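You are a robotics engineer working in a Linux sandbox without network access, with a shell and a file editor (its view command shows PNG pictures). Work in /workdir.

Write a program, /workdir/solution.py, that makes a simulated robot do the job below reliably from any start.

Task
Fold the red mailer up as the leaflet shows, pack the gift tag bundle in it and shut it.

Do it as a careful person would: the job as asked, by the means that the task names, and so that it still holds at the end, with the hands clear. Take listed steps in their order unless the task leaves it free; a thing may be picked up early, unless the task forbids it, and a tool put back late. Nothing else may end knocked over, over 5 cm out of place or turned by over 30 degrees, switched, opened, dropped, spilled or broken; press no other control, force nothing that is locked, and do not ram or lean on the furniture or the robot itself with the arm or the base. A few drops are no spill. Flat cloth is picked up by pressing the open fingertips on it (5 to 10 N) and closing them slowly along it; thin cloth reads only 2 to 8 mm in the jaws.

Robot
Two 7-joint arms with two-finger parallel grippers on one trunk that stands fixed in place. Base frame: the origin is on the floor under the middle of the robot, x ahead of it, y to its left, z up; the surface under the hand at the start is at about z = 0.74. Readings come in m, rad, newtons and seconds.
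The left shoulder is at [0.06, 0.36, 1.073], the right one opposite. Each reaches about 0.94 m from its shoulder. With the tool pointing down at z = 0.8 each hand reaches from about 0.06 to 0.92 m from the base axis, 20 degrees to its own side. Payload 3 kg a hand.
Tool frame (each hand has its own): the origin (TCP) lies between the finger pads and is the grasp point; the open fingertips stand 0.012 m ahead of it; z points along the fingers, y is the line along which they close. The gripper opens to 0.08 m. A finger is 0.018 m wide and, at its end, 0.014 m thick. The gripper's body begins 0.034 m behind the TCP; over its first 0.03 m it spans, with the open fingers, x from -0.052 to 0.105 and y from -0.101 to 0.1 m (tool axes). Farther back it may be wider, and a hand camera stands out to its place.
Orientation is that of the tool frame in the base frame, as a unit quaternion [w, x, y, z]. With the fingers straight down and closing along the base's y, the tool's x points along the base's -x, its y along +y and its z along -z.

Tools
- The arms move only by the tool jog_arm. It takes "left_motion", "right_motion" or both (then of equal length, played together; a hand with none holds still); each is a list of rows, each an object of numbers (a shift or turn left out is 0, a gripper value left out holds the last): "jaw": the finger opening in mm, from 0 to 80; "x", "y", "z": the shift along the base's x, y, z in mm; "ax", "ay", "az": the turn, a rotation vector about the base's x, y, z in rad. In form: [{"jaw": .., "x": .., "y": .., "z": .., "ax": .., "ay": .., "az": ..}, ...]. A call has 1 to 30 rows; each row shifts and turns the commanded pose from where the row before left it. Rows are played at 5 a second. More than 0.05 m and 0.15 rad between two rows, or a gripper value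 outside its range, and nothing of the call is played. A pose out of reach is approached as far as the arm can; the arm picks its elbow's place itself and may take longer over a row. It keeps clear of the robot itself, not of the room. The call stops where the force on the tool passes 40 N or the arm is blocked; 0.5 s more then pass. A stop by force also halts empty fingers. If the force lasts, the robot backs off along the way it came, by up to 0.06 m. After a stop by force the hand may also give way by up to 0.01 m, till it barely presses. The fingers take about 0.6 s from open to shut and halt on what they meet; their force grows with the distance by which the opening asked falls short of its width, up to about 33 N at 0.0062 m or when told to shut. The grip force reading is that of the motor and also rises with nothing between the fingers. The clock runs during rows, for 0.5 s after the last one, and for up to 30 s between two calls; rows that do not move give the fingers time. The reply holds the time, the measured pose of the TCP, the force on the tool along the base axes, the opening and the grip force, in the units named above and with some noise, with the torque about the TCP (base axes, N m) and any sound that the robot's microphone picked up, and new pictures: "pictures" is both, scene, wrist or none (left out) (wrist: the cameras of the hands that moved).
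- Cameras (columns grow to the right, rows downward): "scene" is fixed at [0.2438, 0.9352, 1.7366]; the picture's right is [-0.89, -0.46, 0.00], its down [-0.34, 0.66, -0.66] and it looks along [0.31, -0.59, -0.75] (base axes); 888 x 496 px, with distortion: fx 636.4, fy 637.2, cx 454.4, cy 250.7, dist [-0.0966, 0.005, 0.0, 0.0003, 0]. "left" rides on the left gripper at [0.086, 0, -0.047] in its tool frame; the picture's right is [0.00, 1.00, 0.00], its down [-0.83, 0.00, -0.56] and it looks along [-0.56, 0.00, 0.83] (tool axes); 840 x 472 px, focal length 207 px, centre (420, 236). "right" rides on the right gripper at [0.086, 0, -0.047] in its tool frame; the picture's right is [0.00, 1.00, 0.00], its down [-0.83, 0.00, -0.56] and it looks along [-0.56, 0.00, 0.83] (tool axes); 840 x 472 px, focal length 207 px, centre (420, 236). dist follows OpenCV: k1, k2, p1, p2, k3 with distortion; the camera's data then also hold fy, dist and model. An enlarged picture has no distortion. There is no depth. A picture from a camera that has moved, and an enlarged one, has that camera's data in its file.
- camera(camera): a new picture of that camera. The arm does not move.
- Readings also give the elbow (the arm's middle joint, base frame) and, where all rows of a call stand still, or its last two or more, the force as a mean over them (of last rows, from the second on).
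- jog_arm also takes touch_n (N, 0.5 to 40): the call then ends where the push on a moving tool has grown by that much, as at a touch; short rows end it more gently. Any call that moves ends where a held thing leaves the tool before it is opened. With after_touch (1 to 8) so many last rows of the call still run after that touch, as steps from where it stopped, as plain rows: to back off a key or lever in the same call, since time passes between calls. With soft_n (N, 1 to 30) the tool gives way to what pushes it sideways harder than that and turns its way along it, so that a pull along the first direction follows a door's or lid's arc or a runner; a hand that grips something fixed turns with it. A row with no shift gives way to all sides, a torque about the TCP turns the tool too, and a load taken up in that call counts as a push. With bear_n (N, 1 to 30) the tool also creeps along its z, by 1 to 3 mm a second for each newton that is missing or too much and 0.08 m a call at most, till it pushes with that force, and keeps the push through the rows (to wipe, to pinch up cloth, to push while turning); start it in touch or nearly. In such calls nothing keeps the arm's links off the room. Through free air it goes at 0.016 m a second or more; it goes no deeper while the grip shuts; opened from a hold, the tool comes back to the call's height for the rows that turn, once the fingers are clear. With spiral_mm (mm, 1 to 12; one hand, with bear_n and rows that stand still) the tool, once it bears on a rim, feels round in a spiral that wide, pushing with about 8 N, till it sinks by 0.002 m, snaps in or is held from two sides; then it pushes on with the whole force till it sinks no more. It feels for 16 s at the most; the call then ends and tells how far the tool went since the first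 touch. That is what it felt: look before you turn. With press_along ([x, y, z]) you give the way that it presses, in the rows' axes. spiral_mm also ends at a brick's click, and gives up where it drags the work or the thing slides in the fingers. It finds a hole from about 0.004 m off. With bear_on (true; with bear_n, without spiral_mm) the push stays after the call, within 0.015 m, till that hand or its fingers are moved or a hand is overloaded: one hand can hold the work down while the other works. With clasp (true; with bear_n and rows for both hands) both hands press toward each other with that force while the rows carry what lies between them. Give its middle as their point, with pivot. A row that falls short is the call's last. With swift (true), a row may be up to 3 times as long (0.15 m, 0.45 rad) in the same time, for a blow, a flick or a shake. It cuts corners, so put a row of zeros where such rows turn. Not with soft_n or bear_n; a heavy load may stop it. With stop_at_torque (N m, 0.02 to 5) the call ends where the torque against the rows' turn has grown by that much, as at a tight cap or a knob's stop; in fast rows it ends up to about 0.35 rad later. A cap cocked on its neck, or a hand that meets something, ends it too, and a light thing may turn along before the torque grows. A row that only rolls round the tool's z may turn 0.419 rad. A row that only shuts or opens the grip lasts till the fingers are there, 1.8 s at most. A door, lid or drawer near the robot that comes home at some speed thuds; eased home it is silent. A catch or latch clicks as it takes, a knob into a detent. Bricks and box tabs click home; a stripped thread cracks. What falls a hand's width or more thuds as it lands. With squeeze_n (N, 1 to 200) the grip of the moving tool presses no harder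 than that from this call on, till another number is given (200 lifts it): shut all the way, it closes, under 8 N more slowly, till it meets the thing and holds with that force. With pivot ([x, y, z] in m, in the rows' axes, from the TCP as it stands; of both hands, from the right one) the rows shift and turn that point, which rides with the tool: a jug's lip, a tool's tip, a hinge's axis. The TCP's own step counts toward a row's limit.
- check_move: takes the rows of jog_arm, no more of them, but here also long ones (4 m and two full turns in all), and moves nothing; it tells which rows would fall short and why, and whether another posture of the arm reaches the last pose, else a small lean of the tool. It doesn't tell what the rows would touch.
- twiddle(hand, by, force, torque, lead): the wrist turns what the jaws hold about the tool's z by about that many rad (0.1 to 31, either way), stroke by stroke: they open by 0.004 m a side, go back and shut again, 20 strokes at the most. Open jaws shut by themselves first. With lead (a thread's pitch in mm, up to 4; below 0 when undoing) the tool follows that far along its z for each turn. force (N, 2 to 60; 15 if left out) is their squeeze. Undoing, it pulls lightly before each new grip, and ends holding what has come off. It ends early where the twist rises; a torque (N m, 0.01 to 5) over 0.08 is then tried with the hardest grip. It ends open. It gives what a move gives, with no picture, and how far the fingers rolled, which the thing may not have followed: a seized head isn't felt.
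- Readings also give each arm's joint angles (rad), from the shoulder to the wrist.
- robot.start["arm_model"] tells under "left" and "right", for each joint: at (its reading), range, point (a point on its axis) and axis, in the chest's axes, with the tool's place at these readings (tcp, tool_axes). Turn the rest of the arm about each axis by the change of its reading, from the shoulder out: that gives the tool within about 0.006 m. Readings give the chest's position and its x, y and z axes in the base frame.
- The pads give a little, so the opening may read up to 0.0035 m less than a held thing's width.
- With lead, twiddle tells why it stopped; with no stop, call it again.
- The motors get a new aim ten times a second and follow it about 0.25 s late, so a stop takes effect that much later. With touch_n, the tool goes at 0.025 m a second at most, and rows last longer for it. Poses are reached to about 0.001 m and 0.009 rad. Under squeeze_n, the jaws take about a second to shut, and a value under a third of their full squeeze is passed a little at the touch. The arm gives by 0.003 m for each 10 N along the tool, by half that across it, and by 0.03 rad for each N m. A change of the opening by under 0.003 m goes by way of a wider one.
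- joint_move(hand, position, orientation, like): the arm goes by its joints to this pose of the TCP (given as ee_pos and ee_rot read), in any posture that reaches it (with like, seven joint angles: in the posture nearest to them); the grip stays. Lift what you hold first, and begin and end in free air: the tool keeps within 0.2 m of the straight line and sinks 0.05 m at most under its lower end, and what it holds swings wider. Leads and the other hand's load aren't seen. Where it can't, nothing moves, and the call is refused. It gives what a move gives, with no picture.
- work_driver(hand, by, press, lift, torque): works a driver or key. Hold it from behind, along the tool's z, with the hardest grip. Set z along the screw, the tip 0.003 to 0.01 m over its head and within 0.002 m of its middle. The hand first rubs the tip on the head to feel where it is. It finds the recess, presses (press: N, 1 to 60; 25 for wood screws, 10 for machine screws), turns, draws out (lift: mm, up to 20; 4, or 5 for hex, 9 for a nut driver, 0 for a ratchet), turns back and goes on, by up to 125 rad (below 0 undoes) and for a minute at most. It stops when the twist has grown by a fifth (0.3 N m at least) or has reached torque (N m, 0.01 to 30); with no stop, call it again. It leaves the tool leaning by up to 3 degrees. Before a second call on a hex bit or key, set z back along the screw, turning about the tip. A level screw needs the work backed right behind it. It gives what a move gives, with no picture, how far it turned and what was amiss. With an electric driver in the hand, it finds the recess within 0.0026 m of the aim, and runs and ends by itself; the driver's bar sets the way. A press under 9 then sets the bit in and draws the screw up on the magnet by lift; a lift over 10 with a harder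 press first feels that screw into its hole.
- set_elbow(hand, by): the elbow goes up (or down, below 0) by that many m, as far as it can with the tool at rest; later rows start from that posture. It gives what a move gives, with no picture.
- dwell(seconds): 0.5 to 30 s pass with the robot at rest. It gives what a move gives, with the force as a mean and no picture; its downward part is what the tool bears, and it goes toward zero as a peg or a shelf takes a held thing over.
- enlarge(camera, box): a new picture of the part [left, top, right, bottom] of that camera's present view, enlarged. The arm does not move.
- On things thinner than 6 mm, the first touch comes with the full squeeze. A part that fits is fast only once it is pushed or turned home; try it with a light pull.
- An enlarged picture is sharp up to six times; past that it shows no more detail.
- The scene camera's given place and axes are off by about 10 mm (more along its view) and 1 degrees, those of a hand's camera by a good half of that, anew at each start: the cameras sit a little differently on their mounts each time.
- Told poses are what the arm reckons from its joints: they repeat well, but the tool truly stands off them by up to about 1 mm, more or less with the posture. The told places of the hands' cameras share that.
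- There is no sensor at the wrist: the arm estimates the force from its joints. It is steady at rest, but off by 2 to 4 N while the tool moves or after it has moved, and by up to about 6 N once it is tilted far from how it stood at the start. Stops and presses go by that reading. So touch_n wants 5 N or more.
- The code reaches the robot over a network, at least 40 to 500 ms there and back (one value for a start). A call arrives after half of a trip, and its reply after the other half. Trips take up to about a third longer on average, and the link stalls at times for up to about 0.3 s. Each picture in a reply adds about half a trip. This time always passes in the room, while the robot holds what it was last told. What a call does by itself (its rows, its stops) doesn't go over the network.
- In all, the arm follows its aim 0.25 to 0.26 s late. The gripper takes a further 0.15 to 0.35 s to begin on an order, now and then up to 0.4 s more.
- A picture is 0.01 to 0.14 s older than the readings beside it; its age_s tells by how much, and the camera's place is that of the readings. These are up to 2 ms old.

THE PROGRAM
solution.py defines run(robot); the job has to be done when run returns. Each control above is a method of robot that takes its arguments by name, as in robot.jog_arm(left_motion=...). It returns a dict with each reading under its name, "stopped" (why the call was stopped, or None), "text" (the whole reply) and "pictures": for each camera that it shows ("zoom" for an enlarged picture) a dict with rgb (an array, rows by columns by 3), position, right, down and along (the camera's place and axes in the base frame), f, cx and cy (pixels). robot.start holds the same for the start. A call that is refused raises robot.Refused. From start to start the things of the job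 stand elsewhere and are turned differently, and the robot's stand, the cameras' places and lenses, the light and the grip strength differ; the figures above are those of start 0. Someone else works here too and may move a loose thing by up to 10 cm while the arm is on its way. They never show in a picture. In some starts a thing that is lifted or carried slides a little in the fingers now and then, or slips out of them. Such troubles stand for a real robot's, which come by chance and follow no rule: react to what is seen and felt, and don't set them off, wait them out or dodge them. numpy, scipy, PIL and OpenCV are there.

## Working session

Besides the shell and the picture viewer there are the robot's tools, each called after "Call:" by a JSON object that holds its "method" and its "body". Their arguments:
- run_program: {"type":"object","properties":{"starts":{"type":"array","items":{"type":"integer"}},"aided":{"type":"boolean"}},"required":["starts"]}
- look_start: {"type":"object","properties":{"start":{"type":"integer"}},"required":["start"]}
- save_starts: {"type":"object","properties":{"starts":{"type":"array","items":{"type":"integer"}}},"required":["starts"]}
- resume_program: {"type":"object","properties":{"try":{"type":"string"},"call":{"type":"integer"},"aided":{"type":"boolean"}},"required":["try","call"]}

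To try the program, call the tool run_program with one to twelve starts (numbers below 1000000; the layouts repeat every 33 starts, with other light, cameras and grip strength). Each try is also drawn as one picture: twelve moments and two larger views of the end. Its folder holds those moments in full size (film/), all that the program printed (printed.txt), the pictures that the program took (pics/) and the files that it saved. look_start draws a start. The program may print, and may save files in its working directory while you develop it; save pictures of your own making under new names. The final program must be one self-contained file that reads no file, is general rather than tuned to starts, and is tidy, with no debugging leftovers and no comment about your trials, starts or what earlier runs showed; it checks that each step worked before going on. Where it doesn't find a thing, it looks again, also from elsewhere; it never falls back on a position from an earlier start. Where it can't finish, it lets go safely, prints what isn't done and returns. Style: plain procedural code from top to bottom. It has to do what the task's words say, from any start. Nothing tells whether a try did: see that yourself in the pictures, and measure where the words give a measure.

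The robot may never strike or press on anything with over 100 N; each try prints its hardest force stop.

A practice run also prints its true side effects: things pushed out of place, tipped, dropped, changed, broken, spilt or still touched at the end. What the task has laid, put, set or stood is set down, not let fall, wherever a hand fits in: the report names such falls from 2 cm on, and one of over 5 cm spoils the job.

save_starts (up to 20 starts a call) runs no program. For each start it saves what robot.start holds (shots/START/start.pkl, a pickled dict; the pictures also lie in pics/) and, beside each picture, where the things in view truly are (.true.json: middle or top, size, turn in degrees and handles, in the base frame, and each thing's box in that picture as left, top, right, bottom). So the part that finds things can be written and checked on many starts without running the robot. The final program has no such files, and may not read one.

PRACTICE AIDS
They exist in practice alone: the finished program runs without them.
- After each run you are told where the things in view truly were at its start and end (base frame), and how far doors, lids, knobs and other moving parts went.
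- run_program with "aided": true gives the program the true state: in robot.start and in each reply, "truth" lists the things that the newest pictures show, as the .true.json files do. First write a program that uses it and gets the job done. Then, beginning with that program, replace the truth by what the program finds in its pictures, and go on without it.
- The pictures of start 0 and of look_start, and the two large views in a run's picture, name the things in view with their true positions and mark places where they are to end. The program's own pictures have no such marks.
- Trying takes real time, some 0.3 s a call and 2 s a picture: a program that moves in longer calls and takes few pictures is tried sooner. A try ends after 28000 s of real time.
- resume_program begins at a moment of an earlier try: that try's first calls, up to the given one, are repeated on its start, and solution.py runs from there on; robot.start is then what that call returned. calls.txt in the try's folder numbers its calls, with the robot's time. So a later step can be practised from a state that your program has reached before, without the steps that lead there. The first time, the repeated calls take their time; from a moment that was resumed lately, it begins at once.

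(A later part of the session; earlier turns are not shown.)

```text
truly, parts that move: red mailer left back ear turns from 90 (shut) to 0 (open) degrees: 0 at the start, 0 to 0 on the way, 0 at the end; red mailer left lid wing turns from 90 (shut) to 0 (open) degrees: 0 at the start, 0 to 0 on the way, 0 at the end; red mailer left outer wall turns from 90 (shut) to 0 (open) degrees: -0 at the start, -0 to -0 on the way, -0 at the end; red mailer left wall top turns from 90 (shut) to 0 (open) degrees: 0 at the start, 0 to 0 on the way, 0 at the end; red mailer back wall turns from 90 (shut) to 0 (open) degrees: -0 at the start, -0 to -0 on the way, -0 at the end; red mailer left inner wall turns from 90 (shut) to 0 (open) degrees: 0 at the start, 0 to 0 on the way, 0 at the end; red mailer lid turns from 90 (shut) to 0 (open) degrees: -0 at the start, -0 to -0 on the way, -0 at the end; red mailer front wall turns from 90 (shut) to 0 (open) degrees: 0 at the start, 0 to 0 on the way, 0 at the end
Not done: folding, packing, shutting (the blank or the edge of the table was not found; nothing is done).

start 214: the program ran to its end; ended at 666 s after 304 calls; force stops 0; side effects: none; picture: runs/100_start214/film.png
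truly, at the start (base frame, m): red mailer middle [0.598, 0.052, 0.741], turned -79.0 degrees; gift tag bundle middle [0.737, -0.147, 0.751], turned 112.0 degrees; red mailer inside top [0.602, 0.052, 0.742], turned -79.0 degrees; red mailer left inner wall middle [0.567, 0.214, 0.741], turned to 0.0 degrees (shut 90.0, open 0.0); red mailer left wall top middle [0.572, 0.187, 0.741], turned to 0.0 degrees (shut 90.0, open 0.0); red mailer left front ear middle [0.502, 0.142, 0.741], turned to -0.0 degrees (shut 90.0, open 0.0); red mailer left outer wall middle [0.577, 0.161, 0.741], turned to -0.0 degrees (shut 90.0, open 0.0); red mailer right inner wall middle [0.63, -0.11, 0.741], turned to 0.0 degrees (shut 90.0, open 0.0); red mailer right wall top middle [0.624, -0.084, 0.741], turned to 0.0 degrees (shut 90.0, open 0.0); red mailer right front ear middle [0.543, -0.068, 0.741], turned to -0.0 degrees (shut 90.0, open 0.0); red mailer left back ear middle [0.653, 0.171, 0.741], turned to 0.0 degrees (shut 90.0, open 0.0); red mailer right outer wall middle [0.619, -0.057, 0.741], turned to -0.0 degrees (shut 90.0, open 0.0); red mailer front wall middle [0.521, 0.037, 0.741], turned to -0.0 degrees (shut 90.0, open 0.0); red mailer right back ear middle [0.694, -0.038, 0.741], turned to 0.0 degrees (shut 90.0, open 0.0); red mailer left lid wing middle [0.735, 0.176, 0.741], turned to 0.0 degrees (shut 90.0, open 0.0); red mailer back wall middle [0.675, 0.067, 0.741], turned to -0.0 degrees (shut 90.0, open 0.0)
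truly, at the end (base frame, m): red mailer middle [0.662, 0.016, 0.741], turned 0.0 degrees; gift tag bundle middle [0.66, 0.017, 0.753], turned -90.0 degrees; red mailer inside top [0.662, 0.02, 0.742], turned 0.0 degrees; reindeer hind leg middle [0.702, -0.54, 0.754], turned -90.0 degrees; lamp post middle [0.617, 0.805, 0.778], turned -90.0 degrees; reindeer foreleg middle [0.702, -0.597, 0.754], turned -90.0 degrees; brush tree middle [0.712, 0.785, 0.78], turned -90.0 degrees; red mailer front wall middle [0.661, -0.038, 0.766], turned to 89.0 degrees (shut 90.0, open 0.0); red mailer tuck flap middle [0.662, -0.036, 0.765], turned to 88.7 degrees (shut 90.0, open 0.0); ribbed rest middle [0.702, -0.625, 0.746], turned 0.0 degrees; brush tree middle [0.797, 0.775, 0.78], turned -90.0 degrees; red mailer left front ear middle [0.578, -0.014, 0.765], turned to 89.5 degrees (shut 90.0, open 0.0); red mailer lid middle [0.662, 0.016, 0.789], turned to 90.9 degrees (shut 90.0, open 0.0); red mailer right front ear middle [0.745, -0.015, 0.765], turned to 89.5 degrees (shut 90.0, open 0.0); red mailer left wall top middle [0.578, 0.017, 0.791], turned to 87.2 degrees (shut 90.0, open 0.0); reindeer hind leg middle [0.702, -0.654, 0.754], turned -90.0 degrees
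truly, parts that move: red mailer left inner wall turns from 90 (shut) to 0 (open) degrees: 0 at the start, 0 to 109.6 on the way, 92 at the end; red mailer left wall top turns from 90 (shut) to 0 (open) degrees: 0 at the start, 0 to 88.7 on the way, 87.2 at the end; red mailer left front ear turns from 90 (shut) to 0 (open) degrees: -0 at the start, -71.6 to 160.8 on the way, 89.5 at the end; red mailer left outer wall turns from 90 (shut) to 0 (open) degrees: -0 at the start, -0 to 90.5 on the way, 89.5 at the end; red mailer right inner wall turns from 90 (shut) to 0 (open) degrees: 0 at the start, 0 to 109.4 on the way, 91.9 at the end; red mailer right wall top turns from 90 (shut) to 0 (open) degrees: 0 at the start, 0 to 94.2 on the way, 87.3 at the end; red mailer right front ear turns from 90 (shut) to 0 (open) degrees: -0 at the start, -70.5 to 160.5 on the way, 89.5 at the end; red mailer left back ear turns from 90 (shut) to 0 (open) degrees: 0 at the start, -27.6 to 148.4 on the way, 89.5 at the end
The mailer is folded, packed and shut.
```

```bash
cd /workdir && ls runs/100_start213 runs/100_start213/pics && cat runs/100_start213/calls.txt | cut -c1-220 && cat runs/100_start213/printed.txt && ls dev src
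```

```text
runs/100_start213:
calls.txt
film
film.png
pics
printed.txt
solution.py

runs/100_start213/pics:
000_left.json
000_left.png
000_right.json
000_right.png
000_scene.json
000_scene.png
005_right.json
005_right.png
007_right.json
007_right.png
010_right.json
010_right.png
012_right.json
012_right.png
015_right.json
015_right.png
017_right.json
017_right.png
020_right.json
020_right.png
022_right.json
022_right.png
025_right.json
025_right.png
027_right.json
027_right.png
030_right.json
030_right.png
032_right.json
032_right.png
1 2.5 s jog_arm
2 3.8 s joint_move
3 6.5 s jog_arm
4 6.7 s camera
5 10.1 s jog_arm
6 10.3 s camera
7 13.6 s jog_arm
8 13.8 s camera
9 16.5 s jog_arm
10 16.7 s camera
11 20.7 s jog_arm
12 20.9 s camera
13 24.3 s jog_arm
14 24.5 s camera
15 27.8 s jog_arm
16 28.0 s camera
17 30.6 s jog_arm
18 30.9 s camera
19 35.0 s jog_arm
20 35.3 s camera
21 38.6 s jog_arm
22 38.9 s camera
23 42.2 s jog_arm
24 42.4 s camera
25 45.0 s jog_arm
26 45.2 s camera
27 47.5 s jog_arm
28 49.3 s jog_arm
29 51.2 s jog_arm
30 53.0 s jog_arm
Not done: folding, packing, shutting (the blank or the edge of the table was not found; nothing is done).
dev:
aid.py
bt.py
build.py
build.sh
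bundle_eval.py
c_steps_047.py
chain.py
chain_old1.pkl
chain_old2.pkl
dry.py
dry2.py
durs.py
e1.py
e10.py
e11.py
e2.py
e3.py
e4.py
e5.py
e6.py
e7.py
e8.py
e9.py
ear_eval.py
ear_eval2.py
ear_replay.py
edges.py
ends.py
geom_fit.py
kin.py
layouts.pkl
lg.sh
lib.py
lid.sh
lid_eval.py
lid_neg.py
mk.sh
mont.py
mount_of.py
obs_eval.py
obs_set.pkl
obs_set.py
off.py
old
p1.py
pic.py
picat.py
plan_all.py
poses.pkl
rbw.sh
solution_061.py
solution_074.py
solution_080.py
solution_092.py
solution_099.py
src_059
src_061
src_074
src_080
src_092
src_099
sum.sh
truth.pkl
vis.py
vt1.py
x1.py
x10.py
x11.py
x12.py
x13.py
x14.py
x15.py
x16.py
x17.py
x2.py
x3.py
x4.py
x5.py
x6.py
x7.py
x8.py
x9.py

src:
a_core.py
b_sight.py
c_steps.py
d_job.py
```

```bash
cd /workdir && cat src/a_core.py src/b_sight.py
```

```text
"""Fold a roll-end mailer, pack the gift tag bundle in it and shut it.

Lengths are in mm and angles in degrees; heights count from the mat.  A pose on the mat is
(x, y, yaw).  Mailer axes: u runs along the front wall, v from the front wall to the lid.
"""
import contextlib
import itertools
import re

import cv2
import numpy as np
from scipy.optimize import least_squares
from scipy.spatial.transform import Rotation

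MAT = 740.0                      # height of the mat in the base frame
HANDS = ('left', 'right')
SHOULDER = {'left': np.array([60, 360]), 'right': np.array([60, -360])}
REACH = 765                      # from a shoulder, along the mat, with the fingers straight down
REST = {'left': (610, 520, 135), 'right': (630, -330, -135)}
POSTURE = {'left': (-0.28, 0.18, 0, 2.1, 0, 0.86, -1.06), 'right': (0.05, 0.18, 0, 2.1, 0, 0.86, -0.73)}   # joints at REST, elbow up
NOSE = (-9, 0, 12)               # fingertip edge away from the hand camera (tool frame)
HEEL = (9, 0, 12)                # fingertip edge on the camera's side
TIP = (0, 0, 12)
TCP = (0, 0, 0)

aim = {}                         # commanded (position, rotation) of each hand
now = {}                         # newest readings
heard = []                       # sounds picked up since the list was last cleared


class Unfinished(Exception):
    """The job cannot go on; the text says what is not done."""


class Blocked(Exception):
    """A move or a grip did not go as planned; the step has to be looked at again."""


# ---------------------------------------------------------------- moving

def turn(axis, degrees):
    return Rotation.from_euler(axis, degrees, degrees=True).as_matrix()


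def wrap(degrees):
    return (degrees + 180) % 360 - 180


def place(pose, point):
    """A point given in the axes of a pose on the mat, in the base frame."""
    return np.array([pose[0], pose[1], MAT]) + turn('z', pose[2]) @ np.array(point, float)


def way(pose, point, az, lean=0, spot=TIP, jaw=None):
    """Waypoint that puts a spot of the tool on a point.

    The fingers point down with the camera toward az; lean tips the wrist toward the camera.
    """
    rot = turn('z', pose[2] + az) @ turn('y', lean) @ np.diag([1.0, -1, -1])
    return place(pose, point) - rot @ np.array(spot, float), rot, jaw


def measured(hand):
    w, x, y, z = now[hand + '_ee_rot']
    return np.array(now[hand + '_ee_pos']) * 1000, Rotation.from_quat([x, y, z, w]).as_matrix()


def note(reply):
    now.update(reply)
    for sounds in re.findall(r'^heard:(.*)', reply['text'], re.MULTILINE):
        heard.extend(sound.strip() for sound in sounds.split(','))


def turn_between(start, end):
    return Rotation.from_matrix(end[1] @ start[1].T).as_rotvec()


def row_between(start, end):
    row = dict(zip(('x', 'y', 'z', 'ax', 'ay', 'az'), map(float, [*(end[0] - start[0]), *turn_between(start, end)])))
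    return row if end[2] is None else dict(row, jaw=float(end[2]))


def move(robot, ways, step=45, spin=0.14, tries=3, **options):
    """Run one or both hands through their waypoints, by at most step mm and spin rad a row.

    A stop that has not pushed the hands off their course was only a knock, and the move goes on.
    """
    stations = {hand: [aim[hand]] for hand in ways}
    for goals in zip(*ways.values()):
        legs = [(path, path[-1], goal) for path, goal in zip(stations.values(), goals)]
        size = max(max(np.linalg.norm(end[0] - start[0]) / step, np.linalg.norm(turn_between(start, end)) / spin) for _, start, end in legs)
        for share in np.linspace(0, 1, int(size - 1e-6) + 2)[1:]:
            for path, start, end in legs:
                path.append((start[0] + share * (end[0] - start[0]),
                             Rotation.from_rotvec(share * turn_between(start, end)).as_matrix() @ start[1], end[2]))
    for first in range(0, min(map(len, stations.values())) - 1, 30):
        parts = {hand: path[first:first + 31] for hand, path in stations.items()}
        note(robot.jog_arm(**{hand + '_motion': list(map(row_between, part, part[1:])) for hand, part in parts.items()}, **options))
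        if now['stopped']:
            row = re.search(r'row (\d+)', now['stopped'])
            rest = {hand: path[first + (int(row[1]) if row else 1):] for hand, path in stations.items()}
            rest = {hand: rest.get(hand) or [shifted(hand, 0)] * min(map(len, rest.values())) for hand in HANDS}
            aim.update({hand: measured(hand) for hand in HANDS})
            on_course = step <= 12 and not options and all(np.linalg.norm(aim[hand][0] - rest[hand][0][0]) < step + 14 for hand in HANDS)
            if not tries or not (on_course or 'left the tool' in now['stopped']):
                raise Blocked
            return move(robot, rest, step / 2, spin, tries - 1)
    aim.update({hand: path[-1][:2] for hand, path in stations.items()})
    if any(np.linalg.norm((measured(hand)[0] - aim[hand][0]) * (1, 1, 0.4)) > 15 for hand in ways):
        raise Blocked


def shifted(hand, shift, jaw=None):
    return aim[hand][0] + shift, aim[hand][1], jaw


def raised(hand, height):
    """The hand's present pose, lifted until the TCP is at least that high."""
    return shifted(hand, [0, 0, max(0.0, MAT + height - aim[hand][0][2])])


def bear_down(hand, depth, touch=None):
    """Waypoint that pushes on from a touch by depth, about 2 N for each mm, without skidding outward."""
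    position, rot = (touch or aim[hand])[:2]
    inward = SHOULDER[hand] - position[:2]
    return position + depth * np.array([*(0.3 * inward / np.linalg.norm(inward)), -1]), rot, None


def swing(hand, goal):
    """Waypoints to a goal that turn the hand through the side its last joint can reach."""
    middle = 100 if hand == 'left' else -100
    start = aim[hand]
    headings = [middle + wrap(np.degrees(np.arctan2(-rot[0, 1], rot[1, 1])) + 180 - middle) for rot in (start[1], goal[1])]
    tilts = [Rotation.from_matrix(turn('z', -az) @ rot) for az, rot in zip(headings, (start[1], goal[1]))]
    bend = (tilts[1] * tilts[0].inv()).as_rotvec()
    return [(start[0] + t * (goal[0] - start[0]),
             turn('z', headings[0] + t * (headings[1] - headings[0])) @ (Rotation.from_rotvec(t * bend) * tilts[0]).as_matrix(),
             goal[2]) for t in (1 / 3, 2 / 3, 1)]


def travel(robot, goals, height=225):
    """Up, across and turned, to above a waypoint for each hand."""
    if any(aim[hand][0][2] < MAT + height - 1 for hand in goals):
        move(robot, {hand: [shifted(hand, [0, 0, 4]), shifted(hand, [0, 0, 12]), raised(hand, height)] for hand in goals})
    aim.update({hand: measured(hand) for hand in goals if np.linalg.norm(measured(hand)[0] - aim[hand][0]) > 1.5})
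    move(robot, {hand: swing(hand, (np.array([*goal[0][:2], max(goal[0][2], MAT + height)]), goal[1], goal[2]))
                 for hand, goal in goals.items()})


def park(robot, *hands):
    """Take the hands up and aside, open, and undo the drift of their elbows.

    An arm that has wound a joint up to its end on the way goes on by its joints, if the hands are above the mailer.
    """
    goals = {hand: way(REST[hand], (0, 0, 220), 0, jaw=80) for hand in hands}
    away = {hand: goal for hand, goal in goals.items() if np.linalg.norm(goal[0] - aim[hand][0]) > 5}
    try:
        if away:
            travel(robot, away)
    except Blocked:
        aim.update({hand: measured(hand) for hand in away})
        if min(aim[hand][0][2] for hand in away) < MAT + 150:
            raise
    for hand, (position, rot, _) in goals.items():
        if abs(np.subtract(now[hand + '_joint angles'], POSTURE[hand])).max() > 0.2:
            note(robot.joint_move(hand=hand, position=(position / 1000).tolist(),
                                  orientation=np.roll(Rotation.from_matrix(rot).as_quat(), 1).tolist(), like=POSTURE[hand]))
            aim[hand] = measured(hand)


def let_go(robot, hand):
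    move(robot, {hand: [shifted(hand, 0, 25)] * 3 + [shifted(hand, [0, 0, 40], 40)]})


def back_out(robot):
    """After a blocked move: open what may hold something, and draw the hands back the way their fingers point."""
    aim.update({hand: measured(hand) for hand in HANDS})
    for hand in sorted(HANDS, key=lambda hand: -now[hand + '_width']):
        try:
            if now[hand + '_width'] > 0.0007:
                move(robot, {hand: [shifted(hand, 0, 70)] * 4}, squeeze_n=200)
            move(robot, {hand: [shifted(hand, -50 * aim[hand][1][:, 2])]}, step=10)
        except Blocked:
            aim[hand] = measured(hand)


def attempt(robot, step, *details):
    """Do one step and take the hands aside; False if it was blocked."""
    try:
        step(robot, *details)
        park(robot, *HANDS)
        return True
    except Blocked:
        back_out(robot)
        park(robot, *HANDS)
        return False


def until(done, count, fault):
    """Rounds of a loop that repeats a step, count times at most, until it has worked."""
    for _ in range(count):
        if done():
            return
        yield
    if not done():
        raise Unfinished(fault)


# ---------------------------------------------------------------- the mailer's shape

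def both_sides(half):
    return half + [(-u, v) for u, v in reversed(half)]


def cut_pattern():
    """Panels of the blank: name, parent, crease (axis, place) and flat outline."""
    panels = [
        ('base', None, None, both_sides([(85.85, -53.5), (85.85, 53.5)])),
        ('front', 'base', ('v', -53.5), both_sides([(0, -93), (7, -96), (10, -103), (83.35, -103), (83.35, -53.5)])),
        ('back', 'base', ('v', 53.5), both_sides([(83.35, 53.5), (83.35, 103.5)])),
        ('lid', 'back', ('v', 103.5), both_sides([(78.5, 103.5), (78.5, 208)])),
        ('flap', 'lid', ('v', 208), both_sides([(74, 208), (74, 234), (71.3, 244.5), (64, 251.8), (54, 254.5)]))]
    for side in (1, -1):
        ear = [(83.35, 55.5), (133.5, 55.5), (133.5, 86), (110, 100.5), (83.35, 102)]
        for name, parent, crease, outline in (
                ('front ear', 'front', 83.35, [(u, -v) for u, v in ear]),
                ('back ear', 'back', 83.35, ear),
                ('wing', 'lid', 77.45, [(77.45, 105), (100, 119), (112, 135), (120.5, 152), (120.5, 189), (77.45, 204)]),
                ('outer', 'base', 85.85, [(85.85, -54.3), (135.75, -54.3), (135.75, 54.3), (85.85, 54.3)]),
                ('ridge', ('outer', side), 135.75, [(135.75, -53), (140.55, -53), (140.55, 53), (135.75, 53)]),
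                ('inner', ('ridge', side), 140.55, [(140.55, -51.5), (190.5, -48.5), (190.5, 48.5), (140.55, 51.5)])):
            panels.append(((name, side), parent, ('u', side * crease), [(side * u, v) for u, v in outline]))
    return panels


PANELS = cut_pattern()


def panel_corners(pose, folds):
    """Corners of every panel in the base frame; folds maps a panel's name to its angle."""
    frames = {None: (turn('z', pose[2]), place(pose, (0, 0, 1.2)))}
    corners = []
    for name, parent, crease, outline in PANELS:
        rot, origin = frames[parent]
        if folds.get(name):
            axis, at = crease
            point = np.array([at, 0, 0] if axis == 'u' else [0, at, 0])
            bend = turn('y', -np.sign(at) * folds[name]) if axis == 'u' else turn('x', np.sign(at) * folds[name])
            rot, origin = rot @ bend, origin + rot @ (point - bend @ point)
        frames[name] = rot, origin
        corners.append(origin + np.array(outline) @ rot[:, :2].T)
    return corners


# ---------------------------------------------------------------- seeing

CLEAR_ROWS = 280                 # the hand hides the picture below this row
GRID = np.meshgrid(np.arange(250, 1100, 2.0), np.arange(-650, 750, 2.0), indexing='ij')
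mount = np.zeros(6)              # error of the right hand camera's told place and axes


def make_view(picture):
    rgb = cv2.GaussianBlur(picture['rgb'].astype(np.float32), (0, 0), 0.7)
    red, green, blue = np.moveaxis(rgb + 6, 2, 0)
    return dict(origin=np.array(picture['position']) * 1000, f=picture['f'], centre=np.array([picture['cx'], picture['cy']]) - 0.5,
                axes=np.column_stack([picture['right'], picture['down'], picture['along']]),
                light=np.log(red + green + blue), yellow=np.log(green / blue), tint=red - green,
                red=((red > 1.6 * green) & (red > 1.5 * blue) & (green < 1.35 * blue)).astype(np.float32))


def eye(view, error=mount):
    return view['origin'] + view['axes'] @ error[:3], view['axes'] @ Rotation.from_rotvec(error[3:], degrees=True).as_matrix()


def project(view, points, error=mount):
    origin, axes = eye(view, error)
    local = (points - origin) @ axes
    return view['centre'] + view['f'] * local[..., :2] / np.maximum(local[..., 2:], 1)


def sample(image, pixels):
    """Values at pixel positions; NaN outside the clear part of the picture."""
    pixels = np.clip(pixels, -9, 2000).astype(np.float32)
    return cv2.remap(image[:CLEAR_ROWS], pixels[..., 0], pixels[..., 1], cv2.INTER_LINEAR, borderValue=np.nan)


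def from_above(view, layer, height=0):
    """A layer of the view laid out on GRID at a height."""
    return sample(view[layer], project(view, np.stack([*GRID, np.full_like(GRID[0], MAT + height)], -1)))


def filled(shape, polygons):
    mask = np.zeros(shape, np.uint8)
    for polygon in polygons:
        cv2.fillPoly(mask, [np.round(np.clip(polygon, -3000, 3000) * 8).astype(np.int32)], 1, shift=3)
    return mask.astype(np.float32)


def search_mailer(view, folds, about, yaws):
    """Rough pose at which the mailer's outline covers the red best."""
    red = np.nan_to_num(2 * from_above(view, 'red')[::2, ::2] - 1)
    red = cv2.copyMakeBorder(red, 80, 80, 80, 80, cv2.BORDER_CONSTANT, value=0)
    origin = eye(view)[0]
    found = []
    for yaw in yaws:
        cast = [origin + (corners - origin) * (origin[2] - MAT) / (origin[2] - corners[:, 2:]) for corners in panel_corners((*about, yaw), folds)]
        inside = filled((161, 161), [(corners[:, 1::-1] - about[::-1]) / 4 + 80 for corners in cast])
        score = cv2.matchTemplate(red, 1.5 * inside - 0.5 * cv2.dilate(inside, np.ones((9, 9))), cv2.TM_CCORR)
        row, column = np.unravel_index(score.argmax(), score.shape)
        found.append((score.max(), GRID[0][2 * row, 0], GRID[1][0, 2 * column], yaw))
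    return max(found)[1:]


def rim_weights():
    """Matrices that turn the stacked corners into points on the edges and into their directions."""
    points, ways, first = [], [], 0
    total = sum(len(panel[3]) for panel in PANELS)
    for *_, outline in PANELS:
        ends = np.eye(total)[first:first + len(outline)]
        for i in range(len(outline)):
            count = int(np.hypot(*np.subtract(outline[i], outline[i - 1])) // 6)
            points += [ends[i - 1] + (k + 0.5) / count * (ends[i] - ends[i - 1]) for k in range(count)]
            ways += [(ends[i] - ends[i - 1]) / 100] * count
        first += len(outline)
    return np.array(points), np.array(ways)


RIM, RIM_WAYS = rim_weights()


def match_outline(view, corners, error, reach):
    """For the rim points on the model's outline: their normals and where the red ends along them."""
    stacked = np.vstack(corners)
    pixels = project(view, RIM @ stacked, error)
    along = project(view, (RIM + RIM_WAYS) @ stacked, error) - pixels
    normal = along[:, ::-1] * [1, -1] / (np.linalg.norm(along, axis=1, keepdims=True) + 1e-9)
    model = filled(view['red'].shape, [project(view, panel, error) for panel in corners])
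    sides = sample(model, pixels[:, None] + np.array([-5, -2.5, 2.5, 5])[:, None] * normal[:, None])
    outward = (sides[:, 1] > 0.9) & (sides[:, 2:].sum(1) < 0.1)
    inward = (sides[:, 2] > 0.9) & (sides[:, :2].sum(1) < 0.1)
    index = np.flatnonzero(outward | inward)
    if not len(index):
        return index, np.zeros((0, 2)), np.zeros((0, 2)), 0
    normal = normal[index] * np.where(outward[index], 1, -1)[:, None]
    steps = np.arange(-reach - 2, reach + 2.1, 0.5)
    line = pixels[index, None] + steps[:, None] * normal[:, None]
    red, tint = sample(view['red'], line), sample(view['tint'], line)
    drop = np.nan_to_num((tint[:, 2:-6] - tint[:, 6:-2]) * (red[:, :-8] > 0.5) * (red[:, 8:] < 0.5))
    best = (drop / (1 + (steps[4:-4] / reach) ** 2)).argmax(1)
    near = np.clip(drop - 0.6 * drop[np.arange(len(best)), best, None], 0, None) * (abs(np.arange(drop.shape[1]) - best[:, None]) <= 3)
    good = near.sum(1) > 0
    offset = near[good] @ steps[4:-4] / near[good].sum(1)
    return index[good], normal[good], pixels[index[good]] + offset[:, None] * normal[good], len(index)


def fit_mailer(views, pose, folds, loose=(), calibrate=False):
    """Refine the pose, the loose folds and, if asked, the camera's mount on the outline in the views.

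    Returns the pose, the folds and the share of the outline that was found where the model has it.
    """
    start = np.array([*pose, *(folds[name] for name in loose), *(mount if calibrate else ())], float)
    slack = np.array([50, 50, 20] + [8] * len(loose) + [4, 4, 4, 0.5, 0.5, 0.5] * calibrate)

    def unpack(values):
        return panel_corners(values[:3], {**folds, **dict(zip(loose, values[3:]))}), values[-6:] if calibrate else mount

    def misses(values):
        corners, error = unpack(values)
        points = RIM @ np.vstack(corners)
        return np.concatenate([((project(view, points[index], error) - seen) * normal).sum(1)
                               for view, (index, normal, seen, _) in zip(views, matches)] + [(values - start) / slack])
    values = start
    for reach in (20, 14, 9, 6, 4, 3):
        matches = [match_outline(view, *unpack(values), reach) for view in views]
        values = least_squares(misses, values, loss='cauchy', f_scale=reach / 5, x_scale=slack, max_nfev=8).x
        values = np.clip(values, start - 4 * slack, start + 4 * slack)
        values[3:3 + len(loose)] = values[3:3 + len(loose)].clip(max=100)       # no fold rests much past square
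    if calibrate:
        mount[:] = values[-6:]
    share = (abs(misses(values)[:-len(start)]) < 1.5).sum() / max(40, sum(match[3] for match in matches))
    return (values[0], values[1], wrap(values[2])), {**folds, **dict(zip(loose, values[3:]))}, share


def steps_across(view, axis, within):
    """Rise in brightness along x (axis 0) or y (axis 1) that runs straight across a part of GRID."""
    light = np.where(within & (from_above(view, 'red') == 0), from_above(view, 'light'), np.nan)
    rise = np.ma.masked_invalid(np.roll(light, -2, axis) - np.roll(light, 2, axis))
    return np.where(rise.count(1 - axis) > 40, np.ma.median(rise, 1 - axis).filled(0), 0)


def find_table_edge(view):
    """The table's front edge: the long straight step from the dark floor up to its top."""
    rise = steps_across(view, 0, (GRID[0] < eye(view)[0][0] + 30) & (abs(GRID[1] - 50) < 400))
    peak = rise.argmax()
    weight = np.clip(rise - rise[peak] / 2, 0, None) * (abs(np.arange(len(rise)) - peak) < 5)
    return float(weight @ GRID[0][:, 0] / weight.sum()) if rise[peak] > 0.2 else None


def mismatch(views, pose, folds):
    """Number of pixels that are red outside the model's outline or not red inside it."""
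    panels = panel_corners(pose, folds)
    return sum(abs(filled(view['red'].shape, [project(view, panel) for panel in panels]) - view['red'])[:CLEAR_ROWS].sum() for view in views)


def find_bundle(view, edge, about, radius):
    """Pose of the bundle near a place: a tan block of its size with nothing like it round it."""
    yellow = from_above(view, 'yellow')
    on_mat = (GRID[0] > edge + 30) & (GRID[0] < edge + 420) & (abs(GRID[1]) < 450) & (from_above(view, 'red') == 0)
    if not on_mat.any():
        return None
    plain = np.percentile(yellow[on_mat], 35)
    tan = np.minimum(*(np.nan_to_num((from_above(view, 'yellow', height) - plain) * (1 - from_above(view, 'red', height)))
                       for height in (0, 22)))
    tan = np.clip((tan - 0.12) / 0.2, 0, 1).astype(np.float32)
    allowed = (np.hypot(GRID[0] - about[0], GRID[1] - about[1]) < radius) & (abs(GRID[0] - edge - 225) < 225) & (abs(GRID[1]) < 450)
    flat, on_edge = (tan, 23), (np.minimum(2 * tan, 0.6), 11)
    found = []
    for yaw, (layer, cells) in itertools.product(range(-90, 90, 10), (flat, on_edge)):
        inner, outer = (filled((71, 71), [cv2.boxPoints(((35, 35), (39 + rim, cells + rim), 90 - yaw))]) for rim in (0, 19))
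        ring = outer - cv2.dilate(inner, np.ones((7, 7)))
        score = cv2.filter2D(layer, -1, inner / inner.sum() - 1.5 * ring / ring.sum()) * allowed
        found.append((score.max(), GRID[0].flat[score.argmax()], GRID[1].flat[score.argmax()], yaw))
    score, *pose = max(found)
    if score < 0.4:
        return None
    points = np.column_stack([axis[cv2.blur(tan, (2, 2)) * tan > 0.4] for axis in GRID])
    points = points[(abs((points - pose[:2]) @ turn('z', pose[2])[:2, :2]) < (48, 33)).all(1)]
    centre, (length, width), yaw = cv2.minAreaRect(points.astype(np.float32))
    if length < width:
        length, width, yaw = width, length, yaw + 90
    return np.array([*centre, wrap(2 * yaw) / 2] if abs(length - 80) < 12 and abs(width - 48) < 10 else pose)
```

View /workdir/runs/100_start213/film.png

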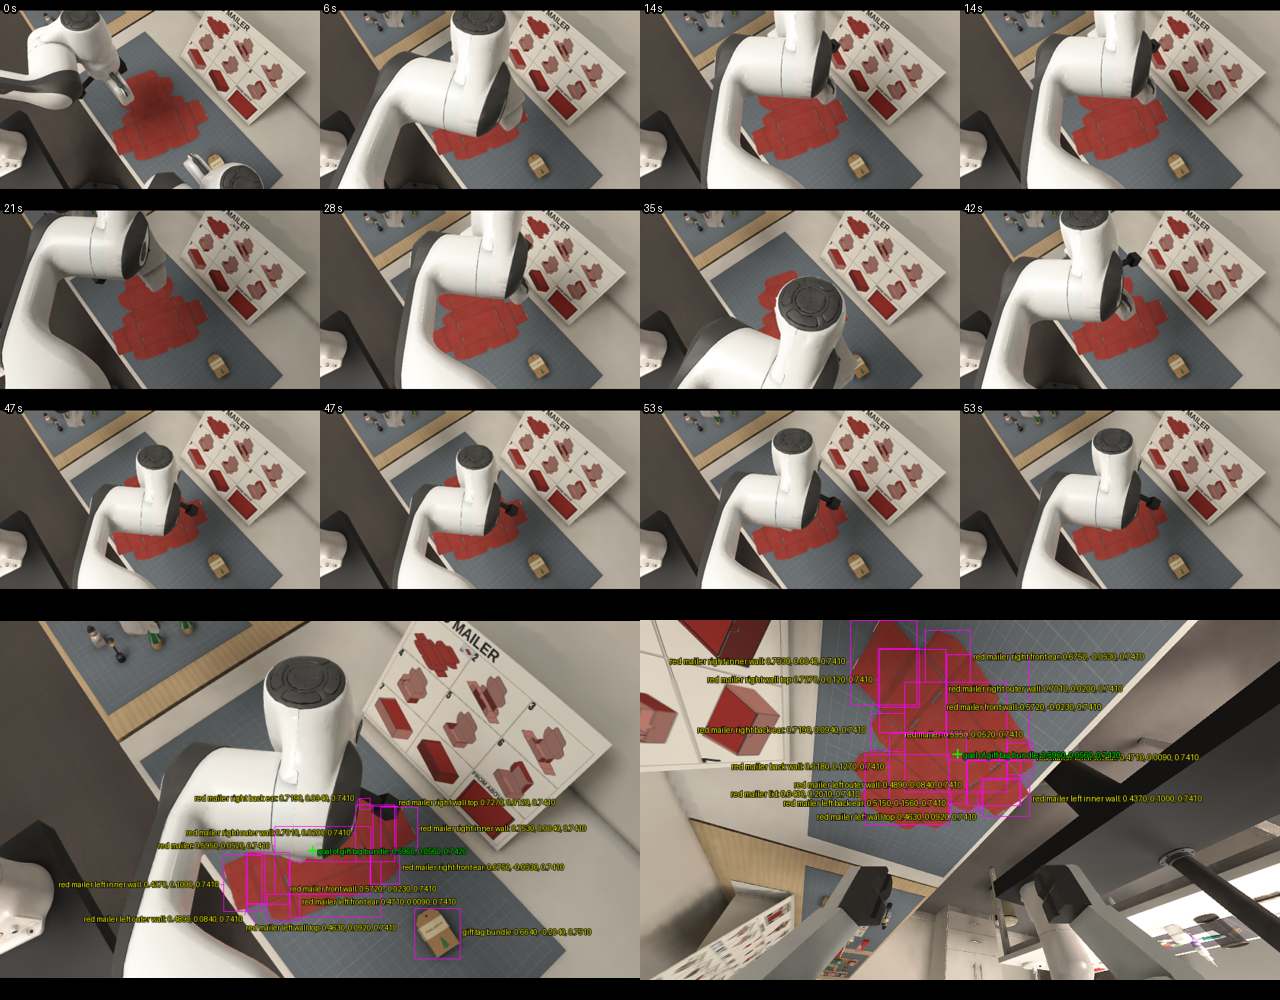

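```bash
cd /workdir && cat src/d_job.py
```

```text
# ---------------------------------------------------------------- looking

def photograph(robot):
    note(robot.camera(camera='right'))
    return make_view(now['pictures']['right'])


def look(robot, target, height, az):
    """Picture of the mat round a target, with the right hand's camera standing toward az of it."""
    spot = np.array(target[:2]) + (0.38 * height - 86) * turn('z', az)[:2, 0] - SHOULDER['right']
    spot = SHOULDER['right'] + spot * min(1, 710 / np.linalg.norm(spot))
    travel(robot, {'right': way((*spot, 0), (0, 0, height - 47), az, spot=TCP, jaw=80)})
    return photograph(robot)


def survey(robot):
    """Find the blank and the table's edge, and true up the camera on the blank from several sides."""
    for target in ((660, 0), (700, 150), (600, -100)):
        views = [look(robot, target, 420, 180)]
        pose = search_mailer(views[0], {}, np.array(target), range(-180, 180, 6))
        views += [look(robot, pose, 300, -90), look(robot, (target[0] - 100, pose[1]), 400, 0), look(robot, pose, 275, -60)]
        mount[:] = 0
        pose, _, share = fit_mailer(views, pose, {}, calibrate=True)
        edge = find_table_edge(views[2])
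        if share > 0.8 and edge:
            return dict(pose=pose, folds={}, fixed={}), edge
    raise Unfinished('the blank or the edge of the table was not found; nothing is done')


def observe(robot, mailer, *outcomes, from_behind=False):
    """Measure the mailer's pose and folds; outcomes are the folds that the last step may have left.

    Each outcome is fitted by itself; they are then compared on one and the same pose.
    """
    pose = mailer['pose']
    leans = [{'back': 86, 'lid': lid} for lid in (-17, -7, 3)] if 'flap' in mailer['fixed'] else [{}]      # of a lid that stands open
    in_doubt = set().union(*outcomes)
    for height, aside in ((300, 0), (300, 0), (420, 40), (300, -40), (420, -60), (300, 20)):
        views = [look(robot, pose, height, -110 + wrap(2 * (pose[2] + 110)) / 2 + aside)]
        if from_behind:
            views.append(look(robot, place(pose, (-15, 25, 0)), 275, pose[2] + 130))
        fits = []
        for outcome, lean in itertools.product((*outcomes, {}), leans):
            folds = {**mailer['folds'], **lean, **outcome, **mailer['fixed']}
            rough = search_mailer(views[0], folds, np.array(pose[:2]), pose[2] + np.arange(-120, 121, 6))
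            fits.append(fit_mailer(views, rough, folds, [name for name in folds if name not in mailer['fixed']]))
        found, best, share = min(fits, key=lambda fit: mismatch(views, *fit[:2]))
        if share > 0.6 and apart(found, pose) < 90:
            rivals = [{name: angle if name in in_doubt else best[name] for name, angle in fit[1].items()} for fit in fits]
            mailer.update(pose=found, folds=min(rivals, key=lambda folds: mismatch(views, found, folds)))
            return park(robot, 'right')
        if share > 0.4:
            pose = found
    raise Unfinished('the mailer could not be made out')


def locate_bundle(robot, edge, about):
    """Look for the bundle where it should be, then over the whole mat."""
    for target, height, az, radius in ((about, 300, 180, 170), ((edge + 260, -100), 420, 180, 330), ((edge + 220, -200), 420, -90, 330),
                                       ((edge + 220, 150), 420, -90, 350)):
        bundle = find_bundle(look(robot, target, height, az), edge, target, radius)
        if bundle is not None:
            return bundle
    raise Unfinished('the gift tag bundle was not found')


def fetch_bundle(robot, edge, bundle, route, floor):
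    """Move the bundle, or first draw it into reach; returns where it lies then and whether it was set down as planned."""
    if np.linalg.norm(bundle[:2] - SHOULDER['right']) > REACH:
        attempt(robot, draw_bundle_in, bundle)
        return locate_bundle(robot, edge, bundle), False
    laid = attempt(robot, move_bundle, bundle, edge, route, floor)
    return locate_bundle(robot, edge, route[-1][0] if laid else bundle), laid


# ---------------------------------------------------------------- the job

def station(name, edge):
    """Where the mailer has to lie for a step, so that both arms have room and reach."""
    return {'front': (edge + 59, 335 - edge / 2, -90), 'back': (edge + 100, np.interp(edge, (350, 450, 550), (295, 145, 80)), 24),
            'sides': (np.clip(640, edge + 130, edge + 252), 15, -90), 'lid': (edge + 165, 15, 0)}[name]


def lies_at(mailer, goal, along_x=8, along_y=22, twist=5):
    pose = mailer['pose']
    return abs(pose[0] - goal[0]) < along_x and abs(pose[1] - goal[1]) < along_y and abs(wrap(pose[2] - goal[2])) < twist


def fold(mailer, name):
    return mailer['folds'].get(name, 0)


def carry_to(robot, mailer, goal, edge, *limits):
    for _ in until(lambda: lies_at(mailer, goal, *limits), 3, 'the mailer could not be shifted'):
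        if attempt(robot, carry, mailer['pose'], goal, edge):
            mailer['pose'] = goal
        observe(robot, mailer)


def clear_bundle(robot, mailer, edge):
    """Set the bundle aside if it lies where the blank has to turn; returns where it is."""
    corners = np.vstack(panel_corners(mailer['pose'], {}))
    aside = np.array([edge + 60, min(-245, corners[corners[:, 0] < edge + 150, 1].min(initial=0) - 60), 0])
    bundle = locate_bundle(robot, edge, (edge + 280, mailer['pose'][1] - 230))
    for _ in until(lambda: bundle[0] < aside[0] + 30 and bundle[1] < aside[1] + 20, 5, 'the bundle could not be moved out of the way'):
        bundle, _ = fetch_bundle(robot, edge, bundle, [(aside, 33)], 0)
    return bundle


def fold_up(robot, mailer, edge):
    """Leaflet steps 2 to 5: front and back wall, the four ears, each side wall up and rolled in."""
    goal = station('front', edge)
    for _ in until(lambda: fold(mailer, 'front') > 65, 3, 'the front wall is not up'):
        for _ in until(lambda: lies_at(mailer, goal) or fold(mailer, 'front') > 10, 7, 'the blank could not be slid to the edge'):
            stroke = plan_stroke(mailer['pose'], goal, edge)
            if attempt(robot, slide_blank, *stroke, edge):
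                mailer['pose'] = stroke[2][-1]
            observe(robot, mailer)
        attempt(robot, raise_front_wall, mailer['pose'])
        observe(robot, mailer, {'front': 80}, {'front': 40})
    mailer['fixed']['front'] = 89
    for _ in until(lambda: fold(mailer, 'back') > 76, 3, 'the back wall is not up'):
        carry_to(robot, mailer, station('back', edge), edge)
        attempt(robot, raise_back_wall, mailer['pose'])
        observe(robot, mailer, *({'back': back, 'lid': lid, 'flap': 0} for back, lid in ((85, -15), (63, -12), (40, 0))))
    mailer['fixed']['flap'] = 3
    goal = station('sides', edge)
    for side in (1, -1):
        front, back = ('front ear', side), ('back ear', side)
        for _ in until(lambda: min(fold(mailer, front), fold(mailer, back)) > 45, 3, 'the ears are not folded in'):
            carry_to(robot, mailer, goal, edge, 18, 25, 8)
            attempt(robot, fold_ears, mailer['pose'], side)
            observe(robot, mailer, *({front: a, back: b} for a in (70, -33) for b in (70, -12)))      # unfolded ears splay outward
    for side in (-1, 1):
        wall = [(name, side) for name in ('outer', 'ridge', 'inner')]
        heard.clear()
        for _ in until(lambda: wall[0] in mailer['fixed'], 3, 'a side wall is not locked'):
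            carry_to(robot, mailer, goal, edge, 18, 25, 8)
            attempt(robot, close_side, mailer['pose'], side, fold(mailer, wall[0]), side < 0)
            if heard.count('click') >= 2:
                mailer['fixed'].update(dict.fromkeys([*wall, ('front ear', side), ('back ear', side)], 90))
            observe(robot, mailer, *(dict.fromkeys(wall, angle) for angle in (90, 45)), {wall[0]: 25})


def pack(robot, mailer, edge, bundle):
    """Lay the bundle on the mailer's floor, coming in low over the right side wall."""
    def offset():
        return (bundle[:2] - mailer['pose'][:2]) @ turn('z', mailer['pose'][2])[:2, :2]

    def inside():
        room = np.array([58, 49.5]) - abs(turn('z', bundle[2] - mailer['pose'][2])[:2, :2]) @ (40.5, 24.5)
        return all(abs(offset()) < room)
    bundle = locate_bundle(robot, edge, bundle)
    for _ in range(8):
        box, (u, v) = mailer['pose'], offset()
        if 22 < u < 170 and abs(v) < 90:        # no room for a finger between the bundle and the wall
            attempt(robot, draw_bundle_off, box, u, v)
            bundle, laid = locate_bundle(robot, edge, bundle), False
        else:
            stops = [(240, -30, 33 if u > 170 else 78), (150, -18, 68), (38, 2, 68), (0, 3, 24)]
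            if abs(u) < 80 and abs(v) < 50:     # within the walls already
                stops = stops[-1:]
            bundle, laid = fetch_bundle(robot, edge, bundle, [((*place(box, stop)[:2], box[2] + 90), stop[2]) for stop in stops], 1.6)
        observe(robot, mailer)
        if laid and inside():
            break
    if not inside():
        raise Unfinished('the gift tag bundle is not in the mailer')


def shut(robot, mailer, edge):
    """Leaflet steps 6 and 7: the wings, then the lid with its tuck flap."""
    for side in (1, -1):
        wing = ('wing', side)
        for _ in until(lambda: wing in mailer['fixed'], 3, 'a wing of the lid is not folded'):
            carry_to(robot, mailer, station('sides', edge), edge, 18, 35, 8)
            if attempt(robot, fold_wing, mailer['pose'], side):
                mailer['fixed'][wing] = 97
            observe(robot, mailer, {wing: 60})
    carry_to(robot, mailer, station('lid', edge), edge, 30, 40, 12)
    for _ in until(lambda: fold(mailer, 'lid') > 85 and fold(mailer, 'flap') > 65, 4, 'the lid is not shut'):
        attempt(robot, shut_lid, mailer['pose'])
        mailer['fixed'].pop('flap', None)
        observe(robot, mailer, *({'back': 90, 'lid': lid, 'flap': flap} for lid, flap in ((90, 90), (85, 40), (72, 95), (50, 60), (25, 25))),
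                from_behind=True)


def run(robot):
    note(robot.start)
    aim.update({hand: measured(hand) for hand in HANDS})
    left = ['folding', 'packing', 'shutting']
    try:
        park(robot, 'left')
        mailer, edge = survey(robot)
        bundle = clear_bundle(robot, mailer, edge)
        observe(robot, mailer)
        fold_up(robot, mailer, edge)
        left.pop(0)
        pack(robot, mailer, edge, bundle)
        left.pop(0)
        shut(robot, mailer, edge)
        print('The mailer is folded, packed and shut.')
    except (Unfinished, Blocked, robot.Refused) as fault:
        back_out(robot)
        print(f"Not done: {', '.join(left)} ({str(fault) or 'an arm was blocked'}).")
```

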